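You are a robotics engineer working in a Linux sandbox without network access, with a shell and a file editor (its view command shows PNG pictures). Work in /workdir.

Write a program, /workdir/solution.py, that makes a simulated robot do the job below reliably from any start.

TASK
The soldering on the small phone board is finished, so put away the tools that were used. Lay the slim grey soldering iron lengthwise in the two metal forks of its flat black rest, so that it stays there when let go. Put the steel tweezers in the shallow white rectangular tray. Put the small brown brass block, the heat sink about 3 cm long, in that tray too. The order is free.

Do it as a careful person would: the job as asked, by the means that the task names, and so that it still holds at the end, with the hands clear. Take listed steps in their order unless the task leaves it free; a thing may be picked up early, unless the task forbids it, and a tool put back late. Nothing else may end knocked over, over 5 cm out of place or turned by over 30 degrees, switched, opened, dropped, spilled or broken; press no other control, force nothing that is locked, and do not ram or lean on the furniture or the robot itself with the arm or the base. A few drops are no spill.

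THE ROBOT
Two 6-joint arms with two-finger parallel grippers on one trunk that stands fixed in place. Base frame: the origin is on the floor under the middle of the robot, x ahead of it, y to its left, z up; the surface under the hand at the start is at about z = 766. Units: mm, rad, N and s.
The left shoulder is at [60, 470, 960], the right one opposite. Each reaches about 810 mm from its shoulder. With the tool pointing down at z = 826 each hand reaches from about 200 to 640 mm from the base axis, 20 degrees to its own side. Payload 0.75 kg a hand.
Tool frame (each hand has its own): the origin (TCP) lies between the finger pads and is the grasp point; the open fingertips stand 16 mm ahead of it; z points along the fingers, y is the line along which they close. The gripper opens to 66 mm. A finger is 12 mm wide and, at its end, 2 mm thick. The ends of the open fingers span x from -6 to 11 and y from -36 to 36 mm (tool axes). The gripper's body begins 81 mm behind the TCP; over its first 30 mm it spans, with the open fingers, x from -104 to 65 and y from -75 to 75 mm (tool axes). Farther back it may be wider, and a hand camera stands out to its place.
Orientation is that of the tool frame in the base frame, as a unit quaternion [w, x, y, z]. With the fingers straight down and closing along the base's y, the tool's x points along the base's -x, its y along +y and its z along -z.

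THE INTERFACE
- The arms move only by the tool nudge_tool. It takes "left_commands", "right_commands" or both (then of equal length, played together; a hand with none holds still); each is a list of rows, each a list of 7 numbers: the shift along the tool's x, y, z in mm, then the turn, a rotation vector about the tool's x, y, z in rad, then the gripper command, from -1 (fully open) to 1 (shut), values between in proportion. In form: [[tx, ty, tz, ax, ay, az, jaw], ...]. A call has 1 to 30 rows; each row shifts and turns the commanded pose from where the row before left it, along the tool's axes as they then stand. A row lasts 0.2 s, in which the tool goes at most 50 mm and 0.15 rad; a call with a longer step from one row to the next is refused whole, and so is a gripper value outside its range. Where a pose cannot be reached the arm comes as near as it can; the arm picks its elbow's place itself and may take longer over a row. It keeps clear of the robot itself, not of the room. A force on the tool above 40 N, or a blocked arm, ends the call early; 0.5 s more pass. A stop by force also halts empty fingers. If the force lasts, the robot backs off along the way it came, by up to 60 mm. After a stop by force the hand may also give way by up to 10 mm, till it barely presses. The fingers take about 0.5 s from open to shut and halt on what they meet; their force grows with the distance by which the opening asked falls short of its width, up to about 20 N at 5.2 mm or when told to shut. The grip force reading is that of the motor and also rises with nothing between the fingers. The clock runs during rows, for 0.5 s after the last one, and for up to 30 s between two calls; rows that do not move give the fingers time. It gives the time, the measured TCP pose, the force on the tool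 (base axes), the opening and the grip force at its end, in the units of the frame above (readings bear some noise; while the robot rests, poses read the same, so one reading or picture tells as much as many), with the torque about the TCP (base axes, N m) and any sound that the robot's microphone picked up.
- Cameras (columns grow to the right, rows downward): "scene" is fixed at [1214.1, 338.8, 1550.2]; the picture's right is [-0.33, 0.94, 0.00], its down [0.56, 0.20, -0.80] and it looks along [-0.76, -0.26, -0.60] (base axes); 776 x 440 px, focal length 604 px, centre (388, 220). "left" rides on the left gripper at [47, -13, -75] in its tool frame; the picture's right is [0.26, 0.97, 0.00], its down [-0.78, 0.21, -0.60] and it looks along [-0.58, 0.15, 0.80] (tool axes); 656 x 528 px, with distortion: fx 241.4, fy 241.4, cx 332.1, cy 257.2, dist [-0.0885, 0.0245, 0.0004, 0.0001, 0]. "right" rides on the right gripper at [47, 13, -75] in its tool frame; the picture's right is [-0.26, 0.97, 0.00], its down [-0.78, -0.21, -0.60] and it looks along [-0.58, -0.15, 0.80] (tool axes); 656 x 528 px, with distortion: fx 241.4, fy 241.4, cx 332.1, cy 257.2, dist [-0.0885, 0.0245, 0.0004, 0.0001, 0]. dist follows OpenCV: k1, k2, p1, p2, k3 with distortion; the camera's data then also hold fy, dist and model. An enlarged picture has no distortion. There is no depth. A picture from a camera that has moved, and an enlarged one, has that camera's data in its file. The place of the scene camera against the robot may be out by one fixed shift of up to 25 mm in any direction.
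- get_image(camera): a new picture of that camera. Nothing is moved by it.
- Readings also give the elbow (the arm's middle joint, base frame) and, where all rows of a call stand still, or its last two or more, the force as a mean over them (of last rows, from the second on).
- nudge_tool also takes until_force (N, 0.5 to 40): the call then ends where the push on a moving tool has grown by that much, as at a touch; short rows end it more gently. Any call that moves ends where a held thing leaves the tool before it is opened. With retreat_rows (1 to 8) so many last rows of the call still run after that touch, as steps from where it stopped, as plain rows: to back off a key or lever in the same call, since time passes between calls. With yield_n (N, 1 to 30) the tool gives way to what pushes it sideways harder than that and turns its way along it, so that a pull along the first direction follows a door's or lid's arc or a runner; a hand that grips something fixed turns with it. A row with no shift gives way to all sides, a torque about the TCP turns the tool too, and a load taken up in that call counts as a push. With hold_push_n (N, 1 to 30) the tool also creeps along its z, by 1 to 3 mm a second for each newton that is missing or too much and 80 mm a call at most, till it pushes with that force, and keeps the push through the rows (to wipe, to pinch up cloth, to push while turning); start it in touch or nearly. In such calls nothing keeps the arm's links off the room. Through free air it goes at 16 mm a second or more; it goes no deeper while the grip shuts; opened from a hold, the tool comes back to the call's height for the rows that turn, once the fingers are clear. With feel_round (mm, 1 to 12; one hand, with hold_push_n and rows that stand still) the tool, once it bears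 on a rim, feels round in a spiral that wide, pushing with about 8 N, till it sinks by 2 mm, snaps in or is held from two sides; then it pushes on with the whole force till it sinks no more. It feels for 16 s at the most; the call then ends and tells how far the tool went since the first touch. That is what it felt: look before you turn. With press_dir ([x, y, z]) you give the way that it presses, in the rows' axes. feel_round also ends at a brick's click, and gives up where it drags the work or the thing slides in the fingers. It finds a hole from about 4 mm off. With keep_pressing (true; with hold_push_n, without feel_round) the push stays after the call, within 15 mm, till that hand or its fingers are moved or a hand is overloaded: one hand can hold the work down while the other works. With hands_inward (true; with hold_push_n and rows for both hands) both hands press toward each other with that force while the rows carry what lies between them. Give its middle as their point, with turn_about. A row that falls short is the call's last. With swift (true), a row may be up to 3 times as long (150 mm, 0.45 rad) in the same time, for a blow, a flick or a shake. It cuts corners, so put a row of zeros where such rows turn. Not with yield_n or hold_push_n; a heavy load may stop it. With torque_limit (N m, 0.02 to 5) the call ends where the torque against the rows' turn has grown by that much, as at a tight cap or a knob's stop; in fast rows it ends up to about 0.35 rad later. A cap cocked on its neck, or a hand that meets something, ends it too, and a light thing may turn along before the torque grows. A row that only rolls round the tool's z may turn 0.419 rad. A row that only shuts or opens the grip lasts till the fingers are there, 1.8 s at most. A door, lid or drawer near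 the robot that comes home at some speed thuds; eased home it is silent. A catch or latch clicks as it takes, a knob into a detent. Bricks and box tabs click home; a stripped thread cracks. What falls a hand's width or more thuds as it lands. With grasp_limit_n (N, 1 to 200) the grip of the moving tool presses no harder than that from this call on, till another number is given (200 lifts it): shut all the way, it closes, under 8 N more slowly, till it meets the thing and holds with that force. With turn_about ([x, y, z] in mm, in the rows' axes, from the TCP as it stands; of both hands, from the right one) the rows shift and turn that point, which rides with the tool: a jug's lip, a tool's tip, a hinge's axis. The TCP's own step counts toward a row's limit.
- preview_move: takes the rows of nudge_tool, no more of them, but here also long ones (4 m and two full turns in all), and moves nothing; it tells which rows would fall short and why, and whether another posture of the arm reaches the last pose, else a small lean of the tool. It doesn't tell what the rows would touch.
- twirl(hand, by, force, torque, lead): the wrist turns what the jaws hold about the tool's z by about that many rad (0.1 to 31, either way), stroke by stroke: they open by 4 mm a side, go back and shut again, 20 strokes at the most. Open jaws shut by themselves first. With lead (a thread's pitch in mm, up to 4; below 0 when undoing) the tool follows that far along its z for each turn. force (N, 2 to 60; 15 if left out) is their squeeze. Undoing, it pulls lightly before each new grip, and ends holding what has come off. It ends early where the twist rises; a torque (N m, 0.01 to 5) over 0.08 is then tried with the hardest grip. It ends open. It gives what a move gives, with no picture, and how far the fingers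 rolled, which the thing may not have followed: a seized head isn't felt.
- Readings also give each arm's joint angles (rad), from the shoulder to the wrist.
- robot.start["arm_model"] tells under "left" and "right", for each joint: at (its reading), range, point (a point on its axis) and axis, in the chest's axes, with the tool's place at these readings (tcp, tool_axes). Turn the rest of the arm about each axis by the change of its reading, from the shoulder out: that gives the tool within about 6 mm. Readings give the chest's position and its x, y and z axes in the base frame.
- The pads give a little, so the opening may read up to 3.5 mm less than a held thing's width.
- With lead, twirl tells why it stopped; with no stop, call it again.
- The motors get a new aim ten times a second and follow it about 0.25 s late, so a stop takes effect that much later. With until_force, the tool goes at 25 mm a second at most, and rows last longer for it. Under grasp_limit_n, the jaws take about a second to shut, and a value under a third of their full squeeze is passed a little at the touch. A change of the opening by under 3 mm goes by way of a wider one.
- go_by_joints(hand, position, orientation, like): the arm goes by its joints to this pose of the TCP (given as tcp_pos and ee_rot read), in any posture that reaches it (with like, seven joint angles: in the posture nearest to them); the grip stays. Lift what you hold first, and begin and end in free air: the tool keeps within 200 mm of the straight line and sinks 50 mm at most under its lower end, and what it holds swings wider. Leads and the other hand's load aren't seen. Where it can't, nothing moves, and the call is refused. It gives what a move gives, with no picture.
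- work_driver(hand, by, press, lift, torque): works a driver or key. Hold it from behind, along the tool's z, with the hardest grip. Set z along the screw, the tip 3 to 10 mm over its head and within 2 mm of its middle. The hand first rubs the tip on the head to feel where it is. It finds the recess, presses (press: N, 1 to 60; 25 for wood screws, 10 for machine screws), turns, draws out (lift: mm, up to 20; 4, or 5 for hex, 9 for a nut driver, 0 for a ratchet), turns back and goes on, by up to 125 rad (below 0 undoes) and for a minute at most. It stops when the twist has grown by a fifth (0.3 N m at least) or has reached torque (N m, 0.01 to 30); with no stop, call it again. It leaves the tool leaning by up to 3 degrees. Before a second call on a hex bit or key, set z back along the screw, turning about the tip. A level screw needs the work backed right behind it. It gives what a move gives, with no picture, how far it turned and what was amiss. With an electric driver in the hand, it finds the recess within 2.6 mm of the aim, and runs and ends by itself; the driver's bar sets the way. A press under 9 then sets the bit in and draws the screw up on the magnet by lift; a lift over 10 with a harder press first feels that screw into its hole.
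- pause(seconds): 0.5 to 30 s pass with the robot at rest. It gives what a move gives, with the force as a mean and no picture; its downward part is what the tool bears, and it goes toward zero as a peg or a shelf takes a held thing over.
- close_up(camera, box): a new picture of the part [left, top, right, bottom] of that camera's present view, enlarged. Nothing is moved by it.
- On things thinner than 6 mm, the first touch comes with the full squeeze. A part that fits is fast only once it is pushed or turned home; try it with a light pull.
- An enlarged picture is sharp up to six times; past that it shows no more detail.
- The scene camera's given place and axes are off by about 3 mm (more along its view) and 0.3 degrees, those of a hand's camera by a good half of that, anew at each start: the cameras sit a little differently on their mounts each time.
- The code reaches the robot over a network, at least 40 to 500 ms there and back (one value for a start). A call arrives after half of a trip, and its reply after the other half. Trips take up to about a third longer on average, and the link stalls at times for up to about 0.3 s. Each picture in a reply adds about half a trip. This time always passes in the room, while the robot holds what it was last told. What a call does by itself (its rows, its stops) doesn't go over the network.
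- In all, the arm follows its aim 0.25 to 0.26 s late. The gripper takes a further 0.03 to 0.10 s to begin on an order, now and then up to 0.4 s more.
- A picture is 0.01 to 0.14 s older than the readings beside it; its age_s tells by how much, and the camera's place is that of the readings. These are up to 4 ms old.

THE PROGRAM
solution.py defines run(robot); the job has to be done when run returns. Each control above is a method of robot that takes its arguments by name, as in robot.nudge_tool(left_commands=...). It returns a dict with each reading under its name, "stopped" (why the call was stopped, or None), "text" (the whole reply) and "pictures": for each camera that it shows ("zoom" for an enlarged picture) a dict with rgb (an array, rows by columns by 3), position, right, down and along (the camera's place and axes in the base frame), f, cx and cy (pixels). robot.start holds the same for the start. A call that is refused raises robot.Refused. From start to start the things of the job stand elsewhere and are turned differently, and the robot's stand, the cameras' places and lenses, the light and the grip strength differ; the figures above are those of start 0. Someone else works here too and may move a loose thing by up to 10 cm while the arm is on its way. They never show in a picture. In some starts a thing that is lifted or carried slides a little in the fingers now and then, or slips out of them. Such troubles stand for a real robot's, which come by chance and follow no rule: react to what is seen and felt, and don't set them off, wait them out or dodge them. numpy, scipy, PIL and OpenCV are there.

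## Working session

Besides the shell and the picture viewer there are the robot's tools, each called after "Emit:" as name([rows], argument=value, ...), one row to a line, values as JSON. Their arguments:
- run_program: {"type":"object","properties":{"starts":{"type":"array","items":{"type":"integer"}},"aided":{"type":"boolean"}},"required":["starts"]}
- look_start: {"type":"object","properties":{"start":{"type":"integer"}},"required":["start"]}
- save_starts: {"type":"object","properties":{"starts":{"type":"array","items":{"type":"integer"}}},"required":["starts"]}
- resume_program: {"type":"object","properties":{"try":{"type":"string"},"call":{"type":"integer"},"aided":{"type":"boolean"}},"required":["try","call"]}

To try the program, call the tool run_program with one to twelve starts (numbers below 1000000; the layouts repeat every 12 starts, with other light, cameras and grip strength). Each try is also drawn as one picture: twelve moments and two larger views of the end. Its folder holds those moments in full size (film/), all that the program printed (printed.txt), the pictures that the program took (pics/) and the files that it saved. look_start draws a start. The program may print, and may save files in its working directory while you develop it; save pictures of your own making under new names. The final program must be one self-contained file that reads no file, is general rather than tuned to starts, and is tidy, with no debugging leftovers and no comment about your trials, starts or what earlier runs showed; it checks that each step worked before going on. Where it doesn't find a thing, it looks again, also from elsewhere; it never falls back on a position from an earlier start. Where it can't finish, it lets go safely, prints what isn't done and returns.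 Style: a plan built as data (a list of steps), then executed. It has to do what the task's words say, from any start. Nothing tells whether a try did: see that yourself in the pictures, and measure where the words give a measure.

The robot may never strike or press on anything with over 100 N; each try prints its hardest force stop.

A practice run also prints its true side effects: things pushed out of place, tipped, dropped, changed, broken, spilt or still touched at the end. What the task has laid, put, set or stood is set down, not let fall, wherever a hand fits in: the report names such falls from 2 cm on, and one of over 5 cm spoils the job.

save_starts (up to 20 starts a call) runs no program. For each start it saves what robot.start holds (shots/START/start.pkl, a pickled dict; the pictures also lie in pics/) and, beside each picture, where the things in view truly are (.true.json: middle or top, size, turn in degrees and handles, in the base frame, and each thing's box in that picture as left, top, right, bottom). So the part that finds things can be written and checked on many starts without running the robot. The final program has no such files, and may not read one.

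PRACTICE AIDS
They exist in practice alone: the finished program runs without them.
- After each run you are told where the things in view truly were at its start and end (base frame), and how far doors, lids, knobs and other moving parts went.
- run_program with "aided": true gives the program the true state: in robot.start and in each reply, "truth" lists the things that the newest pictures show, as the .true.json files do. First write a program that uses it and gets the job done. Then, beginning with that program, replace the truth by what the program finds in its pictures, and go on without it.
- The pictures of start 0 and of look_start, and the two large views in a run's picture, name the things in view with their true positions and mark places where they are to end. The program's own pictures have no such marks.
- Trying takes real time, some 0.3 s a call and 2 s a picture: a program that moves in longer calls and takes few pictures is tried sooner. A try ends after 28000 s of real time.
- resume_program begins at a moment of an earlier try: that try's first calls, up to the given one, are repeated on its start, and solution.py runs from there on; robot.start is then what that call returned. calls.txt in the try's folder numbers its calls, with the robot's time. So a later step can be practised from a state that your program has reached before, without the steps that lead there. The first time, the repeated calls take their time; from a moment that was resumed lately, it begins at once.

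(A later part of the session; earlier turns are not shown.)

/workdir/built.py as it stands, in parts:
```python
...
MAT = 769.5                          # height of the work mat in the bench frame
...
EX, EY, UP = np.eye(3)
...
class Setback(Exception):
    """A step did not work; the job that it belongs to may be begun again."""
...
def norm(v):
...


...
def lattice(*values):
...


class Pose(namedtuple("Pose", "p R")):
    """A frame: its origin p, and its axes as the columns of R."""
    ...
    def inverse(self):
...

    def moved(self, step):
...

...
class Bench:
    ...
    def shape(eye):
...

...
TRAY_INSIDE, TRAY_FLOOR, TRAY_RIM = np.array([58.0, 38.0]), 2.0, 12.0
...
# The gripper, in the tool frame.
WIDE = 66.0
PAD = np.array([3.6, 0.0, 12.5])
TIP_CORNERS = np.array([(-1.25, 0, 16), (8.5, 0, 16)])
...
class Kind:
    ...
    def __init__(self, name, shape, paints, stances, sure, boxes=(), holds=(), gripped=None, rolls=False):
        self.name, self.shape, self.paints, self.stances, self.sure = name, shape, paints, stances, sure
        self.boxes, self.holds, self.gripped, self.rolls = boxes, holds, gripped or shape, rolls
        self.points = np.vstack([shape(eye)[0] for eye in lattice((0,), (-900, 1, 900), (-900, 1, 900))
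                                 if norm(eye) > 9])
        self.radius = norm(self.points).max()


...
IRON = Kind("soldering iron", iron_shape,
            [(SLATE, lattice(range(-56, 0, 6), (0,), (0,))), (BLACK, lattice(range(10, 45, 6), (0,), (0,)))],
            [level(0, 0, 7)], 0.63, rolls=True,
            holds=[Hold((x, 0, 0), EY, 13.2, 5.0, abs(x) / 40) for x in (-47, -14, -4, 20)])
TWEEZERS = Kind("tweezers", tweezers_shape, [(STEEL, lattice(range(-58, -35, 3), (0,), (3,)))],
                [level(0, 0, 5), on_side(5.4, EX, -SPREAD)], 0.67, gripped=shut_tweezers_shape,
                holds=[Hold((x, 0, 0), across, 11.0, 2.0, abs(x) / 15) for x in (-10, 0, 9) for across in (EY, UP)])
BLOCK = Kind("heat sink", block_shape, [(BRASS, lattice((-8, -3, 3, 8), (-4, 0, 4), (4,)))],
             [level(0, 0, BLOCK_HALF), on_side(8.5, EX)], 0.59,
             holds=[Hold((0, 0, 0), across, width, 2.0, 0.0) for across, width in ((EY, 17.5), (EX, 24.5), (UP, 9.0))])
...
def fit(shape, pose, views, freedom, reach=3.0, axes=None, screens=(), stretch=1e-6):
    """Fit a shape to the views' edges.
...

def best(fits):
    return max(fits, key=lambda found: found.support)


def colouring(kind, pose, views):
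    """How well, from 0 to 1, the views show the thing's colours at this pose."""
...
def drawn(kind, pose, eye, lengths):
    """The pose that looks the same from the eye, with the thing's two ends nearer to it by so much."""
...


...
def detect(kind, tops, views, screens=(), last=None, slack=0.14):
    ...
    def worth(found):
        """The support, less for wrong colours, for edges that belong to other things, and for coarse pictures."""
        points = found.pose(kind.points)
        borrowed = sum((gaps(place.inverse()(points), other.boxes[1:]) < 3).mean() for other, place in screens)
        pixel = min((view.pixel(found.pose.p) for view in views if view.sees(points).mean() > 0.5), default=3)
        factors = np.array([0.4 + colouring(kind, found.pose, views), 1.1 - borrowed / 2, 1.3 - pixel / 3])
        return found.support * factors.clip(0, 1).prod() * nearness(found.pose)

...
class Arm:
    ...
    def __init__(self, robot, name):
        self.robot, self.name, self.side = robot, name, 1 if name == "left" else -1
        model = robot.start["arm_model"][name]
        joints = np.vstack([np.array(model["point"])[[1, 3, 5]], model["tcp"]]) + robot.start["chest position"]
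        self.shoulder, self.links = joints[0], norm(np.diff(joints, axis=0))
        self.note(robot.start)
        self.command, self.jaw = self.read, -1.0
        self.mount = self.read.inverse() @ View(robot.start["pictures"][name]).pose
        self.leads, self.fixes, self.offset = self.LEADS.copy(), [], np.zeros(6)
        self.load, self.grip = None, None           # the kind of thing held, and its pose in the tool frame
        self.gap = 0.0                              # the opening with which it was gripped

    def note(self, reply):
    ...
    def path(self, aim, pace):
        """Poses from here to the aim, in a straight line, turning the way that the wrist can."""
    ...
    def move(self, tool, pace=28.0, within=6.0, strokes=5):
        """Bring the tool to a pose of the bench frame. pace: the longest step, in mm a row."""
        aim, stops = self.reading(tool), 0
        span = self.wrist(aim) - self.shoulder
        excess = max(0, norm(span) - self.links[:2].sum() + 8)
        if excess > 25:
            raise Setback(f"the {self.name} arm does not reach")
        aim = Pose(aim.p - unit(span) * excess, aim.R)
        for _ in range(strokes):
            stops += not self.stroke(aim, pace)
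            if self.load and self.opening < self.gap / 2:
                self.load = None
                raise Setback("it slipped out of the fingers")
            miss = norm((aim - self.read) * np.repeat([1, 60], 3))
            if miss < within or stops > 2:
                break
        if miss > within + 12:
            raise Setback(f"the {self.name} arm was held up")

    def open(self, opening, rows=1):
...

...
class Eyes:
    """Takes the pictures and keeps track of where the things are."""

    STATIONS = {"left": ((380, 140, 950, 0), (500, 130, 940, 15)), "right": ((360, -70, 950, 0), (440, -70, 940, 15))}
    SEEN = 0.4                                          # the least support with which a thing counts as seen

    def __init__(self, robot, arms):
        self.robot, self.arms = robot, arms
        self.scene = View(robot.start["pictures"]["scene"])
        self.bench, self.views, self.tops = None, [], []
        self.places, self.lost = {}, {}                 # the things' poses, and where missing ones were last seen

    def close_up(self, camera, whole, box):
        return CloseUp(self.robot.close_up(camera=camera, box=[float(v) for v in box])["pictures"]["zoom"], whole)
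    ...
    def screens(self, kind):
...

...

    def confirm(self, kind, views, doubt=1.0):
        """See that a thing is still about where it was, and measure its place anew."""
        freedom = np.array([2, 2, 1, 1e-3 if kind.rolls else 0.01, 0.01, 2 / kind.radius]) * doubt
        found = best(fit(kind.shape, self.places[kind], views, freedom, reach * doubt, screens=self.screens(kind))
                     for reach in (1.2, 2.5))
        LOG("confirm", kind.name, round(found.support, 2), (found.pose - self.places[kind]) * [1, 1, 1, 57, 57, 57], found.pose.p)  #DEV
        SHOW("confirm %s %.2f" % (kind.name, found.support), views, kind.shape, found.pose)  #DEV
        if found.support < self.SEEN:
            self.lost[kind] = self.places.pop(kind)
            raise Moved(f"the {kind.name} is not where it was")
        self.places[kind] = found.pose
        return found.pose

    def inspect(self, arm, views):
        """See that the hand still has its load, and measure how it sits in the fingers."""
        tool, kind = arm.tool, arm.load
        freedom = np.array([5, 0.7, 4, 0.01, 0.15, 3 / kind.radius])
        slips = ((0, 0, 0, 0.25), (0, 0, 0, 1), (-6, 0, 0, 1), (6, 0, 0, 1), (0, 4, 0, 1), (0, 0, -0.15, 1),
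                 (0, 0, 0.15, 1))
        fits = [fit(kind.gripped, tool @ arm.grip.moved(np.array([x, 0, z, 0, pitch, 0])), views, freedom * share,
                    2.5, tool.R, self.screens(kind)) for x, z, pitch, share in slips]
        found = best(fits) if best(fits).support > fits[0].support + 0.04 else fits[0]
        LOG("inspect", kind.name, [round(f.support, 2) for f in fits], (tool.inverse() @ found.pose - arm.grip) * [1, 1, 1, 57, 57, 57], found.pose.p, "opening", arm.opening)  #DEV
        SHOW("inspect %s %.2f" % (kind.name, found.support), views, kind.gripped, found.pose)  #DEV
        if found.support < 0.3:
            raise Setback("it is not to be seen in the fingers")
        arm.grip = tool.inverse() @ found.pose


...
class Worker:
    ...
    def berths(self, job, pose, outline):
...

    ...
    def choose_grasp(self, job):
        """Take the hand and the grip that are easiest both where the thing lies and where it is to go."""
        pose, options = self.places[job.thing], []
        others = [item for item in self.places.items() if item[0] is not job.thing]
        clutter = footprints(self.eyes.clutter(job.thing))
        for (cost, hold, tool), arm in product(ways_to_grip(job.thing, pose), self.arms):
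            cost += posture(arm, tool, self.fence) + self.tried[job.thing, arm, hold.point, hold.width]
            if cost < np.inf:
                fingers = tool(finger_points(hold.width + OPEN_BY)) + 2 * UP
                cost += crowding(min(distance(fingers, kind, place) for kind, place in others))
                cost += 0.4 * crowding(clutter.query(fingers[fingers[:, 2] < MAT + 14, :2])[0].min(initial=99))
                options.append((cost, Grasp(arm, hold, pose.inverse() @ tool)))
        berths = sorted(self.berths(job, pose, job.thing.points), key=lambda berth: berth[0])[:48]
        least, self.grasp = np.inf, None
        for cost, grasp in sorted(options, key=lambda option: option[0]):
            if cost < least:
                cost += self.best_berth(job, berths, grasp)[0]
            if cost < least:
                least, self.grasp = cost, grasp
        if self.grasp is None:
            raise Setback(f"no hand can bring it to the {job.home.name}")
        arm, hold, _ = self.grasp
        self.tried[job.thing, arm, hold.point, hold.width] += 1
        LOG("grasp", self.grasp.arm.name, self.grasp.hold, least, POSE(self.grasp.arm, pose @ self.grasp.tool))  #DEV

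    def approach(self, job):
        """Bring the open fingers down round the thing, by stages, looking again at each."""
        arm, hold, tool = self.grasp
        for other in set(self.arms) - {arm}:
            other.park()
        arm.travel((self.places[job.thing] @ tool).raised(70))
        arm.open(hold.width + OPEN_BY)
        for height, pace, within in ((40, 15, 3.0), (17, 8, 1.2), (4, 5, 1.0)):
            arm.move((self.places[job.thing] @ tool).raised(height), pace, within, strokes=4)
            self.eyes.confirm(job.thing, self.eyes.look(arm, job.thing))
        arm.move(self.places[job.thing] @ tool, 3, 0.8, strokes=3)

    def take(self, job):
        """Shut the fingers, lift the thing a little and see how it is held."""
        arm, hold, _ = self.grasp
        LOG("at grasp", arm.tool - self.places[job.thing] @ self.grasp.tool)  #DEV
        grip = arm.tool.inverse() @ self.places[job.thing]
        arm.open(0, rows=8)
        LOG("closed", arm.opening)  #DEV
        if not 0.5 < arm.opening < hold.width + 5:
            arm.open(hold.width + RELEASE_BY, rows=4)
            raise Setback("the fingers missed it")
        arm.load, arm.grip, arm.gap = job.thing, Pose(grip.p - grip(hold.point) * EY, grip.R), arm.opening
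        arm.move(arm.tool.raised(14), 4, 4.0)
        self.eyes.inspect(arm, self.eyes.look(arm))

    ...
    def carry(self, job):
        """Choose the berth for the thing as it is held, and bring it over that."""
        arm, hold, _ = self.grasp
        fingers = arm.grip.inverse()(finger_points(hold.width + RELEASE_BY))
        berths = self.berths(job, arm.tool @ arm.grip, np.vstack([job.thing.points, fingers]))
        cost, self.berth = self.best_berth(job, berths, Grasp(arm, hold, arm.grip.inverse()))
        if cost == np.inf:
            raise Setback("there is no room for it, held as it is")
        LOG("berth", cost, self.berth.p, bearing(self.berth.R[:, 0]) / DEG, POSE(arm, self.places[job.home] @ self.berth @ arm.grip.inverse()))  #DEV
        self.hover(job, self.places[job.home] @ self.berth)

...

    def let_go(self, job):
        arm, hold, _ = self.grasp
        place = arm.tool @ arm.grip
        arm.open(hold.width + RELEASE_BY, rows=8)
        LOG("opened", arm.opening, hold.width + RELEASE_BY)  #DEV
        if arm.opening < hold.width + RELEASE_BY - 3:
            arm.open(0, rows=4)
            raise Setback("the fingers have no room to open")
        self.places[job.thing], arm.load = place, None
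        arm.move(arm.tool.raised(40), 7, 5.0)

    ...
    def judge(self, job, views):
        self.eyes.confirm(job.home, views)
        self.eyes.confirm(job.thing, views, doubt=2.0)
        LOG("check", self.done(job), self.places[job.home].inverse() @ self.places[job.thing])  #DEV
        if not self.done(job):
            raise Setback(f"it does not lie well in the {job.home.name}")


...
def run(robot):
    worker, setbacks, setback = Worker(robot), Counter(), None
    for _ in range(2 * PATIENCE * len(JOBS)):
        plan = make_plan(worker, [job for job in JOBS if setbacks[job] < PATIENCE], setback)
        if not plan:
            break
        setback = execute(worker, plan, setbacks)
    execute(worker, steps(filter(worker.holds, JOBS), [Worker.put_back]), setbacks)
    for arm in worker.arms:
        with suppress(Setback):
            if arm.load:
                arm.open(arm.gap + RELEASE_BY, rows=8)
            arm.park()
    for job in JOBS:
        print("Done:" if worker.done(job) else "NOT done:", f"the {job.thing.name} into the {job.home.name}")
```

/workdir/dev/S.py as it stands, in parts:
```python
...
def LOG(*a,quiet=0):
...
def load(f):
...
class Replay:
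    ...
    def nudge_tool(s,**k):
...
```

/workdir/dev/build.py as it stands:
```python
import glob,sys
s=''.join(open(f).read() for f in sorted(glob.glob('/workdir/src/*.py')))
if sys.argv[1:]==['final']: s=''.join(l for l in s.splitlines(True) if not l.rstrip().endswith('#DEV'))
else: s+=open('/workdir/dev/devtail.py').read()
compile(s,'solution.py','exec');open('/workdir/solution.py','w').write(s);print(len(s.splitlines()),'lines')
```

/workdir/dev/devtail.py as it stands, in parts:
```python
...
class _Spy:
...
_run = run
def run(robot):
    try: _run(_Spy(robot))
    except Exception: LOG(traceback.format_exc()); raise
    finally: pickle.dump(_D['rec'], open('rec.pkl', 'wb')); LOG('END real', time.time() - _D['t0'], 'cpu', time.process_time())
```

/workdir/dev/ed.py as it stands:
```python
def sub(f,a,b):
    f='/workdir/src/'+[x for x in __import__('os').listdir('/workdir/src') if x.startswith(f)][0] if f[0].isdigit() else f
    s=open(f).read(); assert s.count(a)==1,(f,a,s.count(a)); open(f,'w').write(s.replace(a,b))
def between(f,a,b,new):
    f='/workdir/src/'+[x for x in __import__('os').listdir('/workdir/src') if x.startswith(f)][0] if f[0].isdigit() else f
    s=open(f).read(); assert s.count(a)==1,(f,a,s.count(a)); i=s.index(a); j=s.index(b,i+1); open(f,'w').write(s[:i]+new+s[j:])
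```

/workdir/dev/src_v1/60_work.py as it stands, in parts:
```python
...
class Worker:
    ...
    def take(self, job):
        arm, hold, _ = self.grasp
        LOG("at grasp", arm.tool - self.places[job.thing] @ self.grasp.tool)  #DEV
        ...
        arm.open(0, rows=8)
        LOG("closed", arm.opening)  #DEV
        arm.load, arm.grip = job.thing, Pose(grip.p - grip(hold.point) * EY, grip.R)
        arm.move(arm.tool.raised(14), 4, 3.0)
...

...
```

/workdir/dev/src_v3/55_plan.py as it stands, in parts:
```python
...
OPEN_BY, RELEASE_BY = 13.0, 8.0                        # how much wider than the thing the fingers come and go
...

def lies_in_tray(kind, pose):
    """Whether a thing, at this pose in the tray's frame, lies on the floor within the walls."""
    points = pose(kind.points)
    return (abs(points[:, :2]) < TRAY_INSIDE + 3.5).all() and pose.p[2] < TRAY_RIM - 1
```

```bash
cd /workdir/dev && cat > e51.py <<'E'
from ed import *
# kinds
sub('30','''        self.points = np.vstack([shape(eye)[0] for eye in lattice((0,), (-900, 1, 900), (-900, 1, 900))
                                 if norm(eye) > 9])
''','''        eyes = [eye for eye in lattice((0,), (-900, 1, 900), (-900, 1, 900)) if norm(eye) > 9]
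        self.points = np.vstack([shape(eye)[0] for eye in eyes])
        self.gripped_points = np.vstack([self.gripped(eye)[0] for eye in eyes])
''')
# choosing between fits
sub('40','''def best(fits):
    return max(fits, key=lambda found: found.support)
''','''def best(fits, margin=0.0):
    """The first of the fits, unless another has more evidence by the margin."""
    first, *others = fits
    return max([first] + others, key=lambda found: found.evidence + margin * (found is first))
''')
sub('40','''"""The support, less for wrong colours, for edges that belong to other things, and for coarse pictures."""''',
 '''"""The support, less for wrong colours, edges of other things, coarse pictures, and lying under the mat."""''')
sub('40','''        factors = np.array([0.4 + colouring(kind, found.pose, views), 1.1 - borrowed / 2, 1.3 - pixel / 3])
''','''        factors = np.array([0.4 + colouring(kind, found.pose, views), 1.15 - 0.7 * borrowed, 1.3 - pixel / 3,
                            1.25 + (points[:, 2].min() - MAT) / 25])
''')
# slips
sub('50','''        self.gap = 0.0                              # the opening with which it was gripped
''','''        self.release = WIDE                         # the opening that lets it go
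''')
sub('50','''            if self.load and self.opening < self.gap / 2:
                self.load = None
''','''            if self.load and self.opening < EMPTY:
                self.load = None
                self.open(self.release, rows=4)
''')
sub('30','WIDE = 66.0\n','WIDE, EMPTY = 66.0, 0.5              # its full opening, and the opening under which it holds nothing\n')
# tray check
between('55','def lies_in_tray','XXXX' if 0 else '\n\n\n','''def lies_in_tray(kind, pose):
    """Whether a thing, at this pose in the tray's frame, is down below the rim on every side."""
    points = pose(kind.points)
    beyond = np.hstack([points[:, :2] - TRAY_INSIDE, -points[:, :2] - TRAY_INSIDE]).T
    return all(side.max() < 4 and points[side > side.max() - 3, 2].min() < TRAY_RIM - 2 for side in beyond)''')
# eyes
sub('60','''    SEEN = 0.4                                          # the least support with which a thing counts as seen
''','')
sub('60','if found.support < self.SEEN:\n            self.lost[kind] = self.places.pop(kind)\n','if found.support < kind.sure - 0.16:\n            self.forget(kind)\n')
sub('60','''    def confirm(self, kind, views, doubt=1.0):''','''    def forget(self, kind):
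        if kind in self.places:
            self.lost[kind] = self.places.pop(kind)

    def confirm(self, kind, views, doubt=1.0):''')
between('60','    def inspect(self, arm, views):','        LOG("inspect"','''    def gauge(self, kind, views):
        """Measure how high each end of a thing lies, which takes the views of two cameras."""
        freedom = (3, 3, 2, 1e-3 if kind.rolls else 0.02, 2.4 / kind.radius, 3 / kind.radius)
        guesses = [drawn(kind, self.places[kind], self.scene.pose.p, lengths)
                   for lengths in lattice(*[(0, -3.5, 3.5, -7, 7)] * 2)]
        self.places[kind] = best((fit(kind.shape, guess, views, freedom, 1.2, screens=self.screens(kind))
                                  for guess in guesses), margin=3).pose

    def inspect(self, arm, views):
        """See that the hand still has its load, and measure how it sits in the fingers, where it may have slid."""
        tool, kind = arm.tool, arm.load
        freedom = np.array([5, 0.7, 4, 0.01, 0.15, 3 / kind.radius])
        slides = [(x, 0, 0) for x in (0, -4, 4, -8, 8, -13, 13)] + [(0, 4, 0), (0, 0, -0.15), (0, 0, 0.15)]
        guesses = [(arm.grip, 0.25)] + [(arm.grip.moved(np.array([x, 0, z, 0, pitch, 0])), 1) for x, z, pitch in slides]
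        fits = [fit(kind.gripped, tool @ grip, views, freedom * share, 2.5, tool.R, self.screens(kind))
                for grip, share in guesses]
        found = best(fits, margin=4)
''')
sub('60','[round(f.support, 2) for f in fits]','round(found.support, 2), [round(f.evidence) for f in fits]')
sub('60','self.berths(job, pose, job.thing.points)','self.berths(job, pose, job.thing.gripped_points)')
sub('60','np.vstack([job.thing.points, fingers])','np.vstack([job.thing.gripped_points, fingers])')
sub('60','''        arm.move(self.places[job.thing] @ tool, 3, 0.8, strokes=3)
''','''        goal = self.places[job.thing] @ tool
        arm.move(goal, 3, 0.8, strokes=3)
        if norm(arm.tool.p - goal.p) > 5:
            raise Setback("the fingers do not go down round it")
''')
sub('60','if not 0.5 < arm.opening < hold.width + 5:\n            arm.open(hold.width + RELEASE_BY, rows=4)','if not EMPTY < arm.opening < hold.width + 5:\n            arm.open(arm.release, rows=4)')
sub('60','''        grip = arm.tool.inverse() @ self.places[job.thing]
''','''        grip, arm.release = arm.tool.inverse() @ self.places[job.thing], hold.width + RELEASE_BY
''')
sub('60','arm.load, arm.grip, arm.gap = job.thing, Pose(grip.p - grip(hold.point) * EY, grip.R), arm.opening','arm.load, arm.grip = job.thing, Pose(grip.p - grip(hold.point) * EY, grip.R)')
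between('60','    def let_go(self, job):','            arm.open(0, rows=4)','''    def let_go(self, job):
        arm = self.grasp.arm
        place = arm.tool @ arm.grip
        arm.open(arm.release, rows=8)
        LOG("opened", arm.opening, arm.release)  #DEV
        if arm.opening < arm.release - 3:
''')
sub('60','arm.open(arm.gap + RELEASE_BY, rows=8)','arm.open(arm.release, rows=8)')
sub('60','''        self.eyes.confirm(job.thing, views, doubt=2.0)
''','''        self.eyes.confirm(job.thing, views, doubt=2.0)
        if len(views) > 1:
            self.eyes.gauge(job.thing, views)
''')
E
python3 e51.py; tail -c 500 ../src/55_plan.py; cd ..
cat > dev/t37.py <<'E'
import S
from S import *
# inspect under simulated slides: start from a wrong grip, see whether the true one is found
rng=np.random.default_rng(0)
pat,kind={'t':('tweeze',TWEEZERS),'i':('solder',IRON),'b':('heat_s',BLOCK)}[sys.argv[1]]
fs=[]
for d in sorted(glob.glob('runs/009_*')+glob.glob('runs/012_*')):
    if d[-2:] not in('43',) or kind is not TWEEZERS: fs+=sorted(glob.glob(d+f'/inspect_{pat}_*.pkl'))[1:4:2]
L=S.LOG;S.LOG=lambda *a,**k:None
eyes=Eyes.__new__(Eyes);eyes.places={}
class A: pass
R=Counter();N=Counter()
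cases=[(0,0,0),(5,0,0),(10,0,0),(0,3,0),(0,6,0),(0,0,.1),(0,0,.25),(4,3,.12)]
for f in fs:
    views,text,pose=load(f); pose=Pose(*pose); eyes.scene=views[1]
    side=1 if 'grasp left' in [l for l in open(os.path.dirname(f)+'/log.txt') if ' grasp ' in l and 'at grasp' not in l and int(l.split()[0])<int(f[-7:-4])][-1] else -1
    M=np.array([[.26*side,.97,0],[-.78,.21*side,-.6],[-.58,.15*side,.8]]).T;u,_,v=np.linalg.svd(M)
    a=A();a.tool=views[0].pose@Pose(np.array([47,-13.*side,-75]),u@v).inverse();a.load=kind
    g=a.tool.inverse()@pose; out=[]
    for c in cases:
        s=rng.choice([-1,1],2)
        a.grip=g.moved(np.array([c[0]*s[0],0,-c[1],0,c[2]*s[1],0.]))
        try: eyes.inspect(a,views); e=norm(a.grip(kind.points)-g(kind.points)).max()
        except Setback: e=99
        out.append(e); N[c]+=1; R[c]+=e>3.5
    if max(out)>3.5: print(f[9:16],f[-7:-4],np.round(out,1))
print({c:(int(R[c]),N[c]) for c in cases})
E
(OMP_NUM_THREADS=1 python3 dev/t37.py t > /tmp/t.txt &  OMP_NUM_THREADS=1 python3 dev/t37.py i > /tmp/i.txt; OMP_NUM_THREADS=1 python3 dev/t37.py b > /tmp/b.txt; wait); cat /tmp/t.txt /tmp/i.txt /tmp/b.txt
```

```text
30 / (1 + room[k]) + 0.4 * abs(yaw),
                                   level(*spots[k], height, yaw) @ Pose(0 * UP, flat)))
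    return berths


def lies_in_tray(kind, pose):
    """Whether a thing, at this pose in the tray's frame, is down below the rim on every side."""
    points = pose(kind.points)
    beyond = np.hstack([points[:, :2] - TRAY_INSIDE, -points[:, :2] - TRAY_INSIDE]).T
    return all(side.max() < 4 and points[side > side.max() - 3, 2].min() < TRAY_RIM - 2 for side in beyond)

Traceback (most recent call last):
  File "/workdir/dev/t37.py", line 23, in <module>
    try: eyes.inspect(a,views); e=norm(a.grip(kind.points)-g(kind.points)).max()
         ~~~~~~~~~~~~^^^^^^^^^
  File "/workdir/built.py", line 1233, in inspect
    LOG("inspect", kind.name, round(found.support, 2), [round(f.evidence) for f in fits], (tool.inverse() @ found.pose - arm.grip) * [1, 1, 1, 57, 57, 57], found.pose.p, "opening", arm.opening)  #DEV
                                                                                                                                                                                     ^^^^^^^^^^^
AttributeError: 'A' object has no attribute 'opening'
Traceback (most recent call last):
  File "/workdir/dev/t37.py", line 23, in <module>
    try: eyes.inspect(a,views); e=norm(a.grip(kind.points)-g(kind.points)).max()
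         ~~~~~~~~~~~~^^^^^^^^^
  File "/workdir/built.py", line 1233, in inspect
    LOG("inspect", kind.name, round(found.support, 2), [round(f.evidence) for f in fits], (tool.inverse() @ found.pose - arm.grip) * [1, 1, 1, 57, 57, 57], found.pose.p, "opening", arm.opening)  #DEV
                                                                                                                                                                                     ^^^^^^^^^^^
AttributeError: 'A' object has no attribute 'opening'
Traceback (most recent call last):
  File "/workdir/dev/t37.py", line 23, in <module>
    try: eyes.inspect(a,views); e=norm(a.grip(kind.points)-g(kind.points)).max()
         ~~~~~~~~~~~~^^^^^^^^^
  File "/workdir/built.py", line 1233, in inspect
    LOG("inspect", kind.name, round(found.support, 2), [round(f.evidence) for f in fits], (tool.inverse() @ found.pose - arm.grip) * [1, 1, 1, 57, 57, 57], found.pose.p, "opening", arm.opening)  #DEV
                                                                                                                                                                                     ^^^^^^^^^^^
AttributeError: 'A' object has no attribute 'opening'
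```

```bash
cd /workdir && sed -i 's/^class A: pass/class A: opening=0/' dev/t37.py && (OMP_NUM_THREADS=1 python3 dev/t37.py t > /tmp/t.txt &  OMP_NUM_THREADS=1 python3 dev/t37.py i > /tmp/i.txt; OMP_NUM_THREADS=1 python3 dev/t37.py b > /tmp/b.txt; wait); cat /tmp/t.txt /tmp/i.txt /tmp/b.txt
```

```text
start31 139 [0.1 4.4 2.2 2.6 0.3 1.4 4.1 0.3]
start31 150 [ 0.   1.1  0.5  3.5  1.1  1.2  0.5 10.9]
start33 101 [0.1 5.8 1.1 1.2 0.9 1.2 0.8 6. ]
start36 091 [0.1 0.1 0.2 4.3 0.1 0.6 0.4 3.1]
start49 090 [ 0.4  5.2  4.7  4.4 14.4  4.3 20.4 23.6]
start49 097 [0.1 1.3 1.4 2.  0.5 1.6 6.8 1. ]
start68 124 [0.2 4.5 4.2 4.1 0.8 0.5 0.8 4. ]
start73 101 [0.2 5.2 0.6 0.3 0.6 0.9 5.5 0.6]
{(0, 0, 0): (0, 26), (5, 0, 0): (5, 26), (10, 0, 0): (2, 26), (0, 3, 0): (3, 26), (0, 6, 0): (1, 26), (0, 0, 0.1): (1, 26), (0, 0, 0.25): (4, 26), (4, 3, 0.12): (4, 26)}
start3/ 057 [ 0.   0.3  0.3  0.2  0.4  0.3 10.6  0.4]
start32 048 [0.5 2.1 1.6 2.  1.4 3.5 1.9 2.2]
start73 056 [ 0.1  1.   1.   0.4  1.5  0.8 10.7  1.2]
{(0, 0, 0): (0, 28), (5, 0, 0): (0, 28), (10, 0, 0): (0, 28), (0, 3, 0): (0, 28), (0, 6, 0): (0, 28), (0, 0, 0.1): (1, 28), (0, 0, 0.25): (2, 28), (4, 3, 0.12): (0, 28)}
start3/ 181 [0.1 0.2 0.2 0.1 0.3 0.2 8.8 0.1]
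start34 141 [ 0.1  2.   0.5  0.6  3.1  1.7 11.6  0.3]
start42 144 [0.2 7.9 0.6 1.2 0.6 1.1 8.8 0.6]
start42 155 [0.5 6.6 1.1 1.2 1.1 1.  8.7 0.8]
start43 153 [0.2 9.9 0.8 0.6 0.7 0.6 9.2 0.6]
start49 144 [ 0.1  0.4  0.4  1.8  0.3  1.8  0.8 15.1]
{(0, 0, 0): (0, 26), (5, 0, 0): (3, 26), (10, 0, 0): (0, 26), (0, 3, 0): (0, 26), (0, 6, 0): (0, 26), (0, 0, 0.1): (0, 26), (0, 0, 0.25): (5, 26), (4, 3, 0.12): (1, 26)}
```

```bash
cd /workdir && python3 - <<'E'
s=open('dev/devtail.py').read()
s=s.replace("    try: _run(_Spy(robot))\n","    try:\n        _run(_Spy(robot))\n        LOG('EMPTY', [robot.nudge_tool(left_commands=[[0, 0, 0, 0, 0, 0, j]] * 2)['left_opening'] for j in (1, 1, 1, -1)])\n")
open('dev/devtail.py','w').write(s)
E
python3 dev/build.py; rm -rf runs/002_* runs/003_* runs/004_*
```

```text
1538 lines
```

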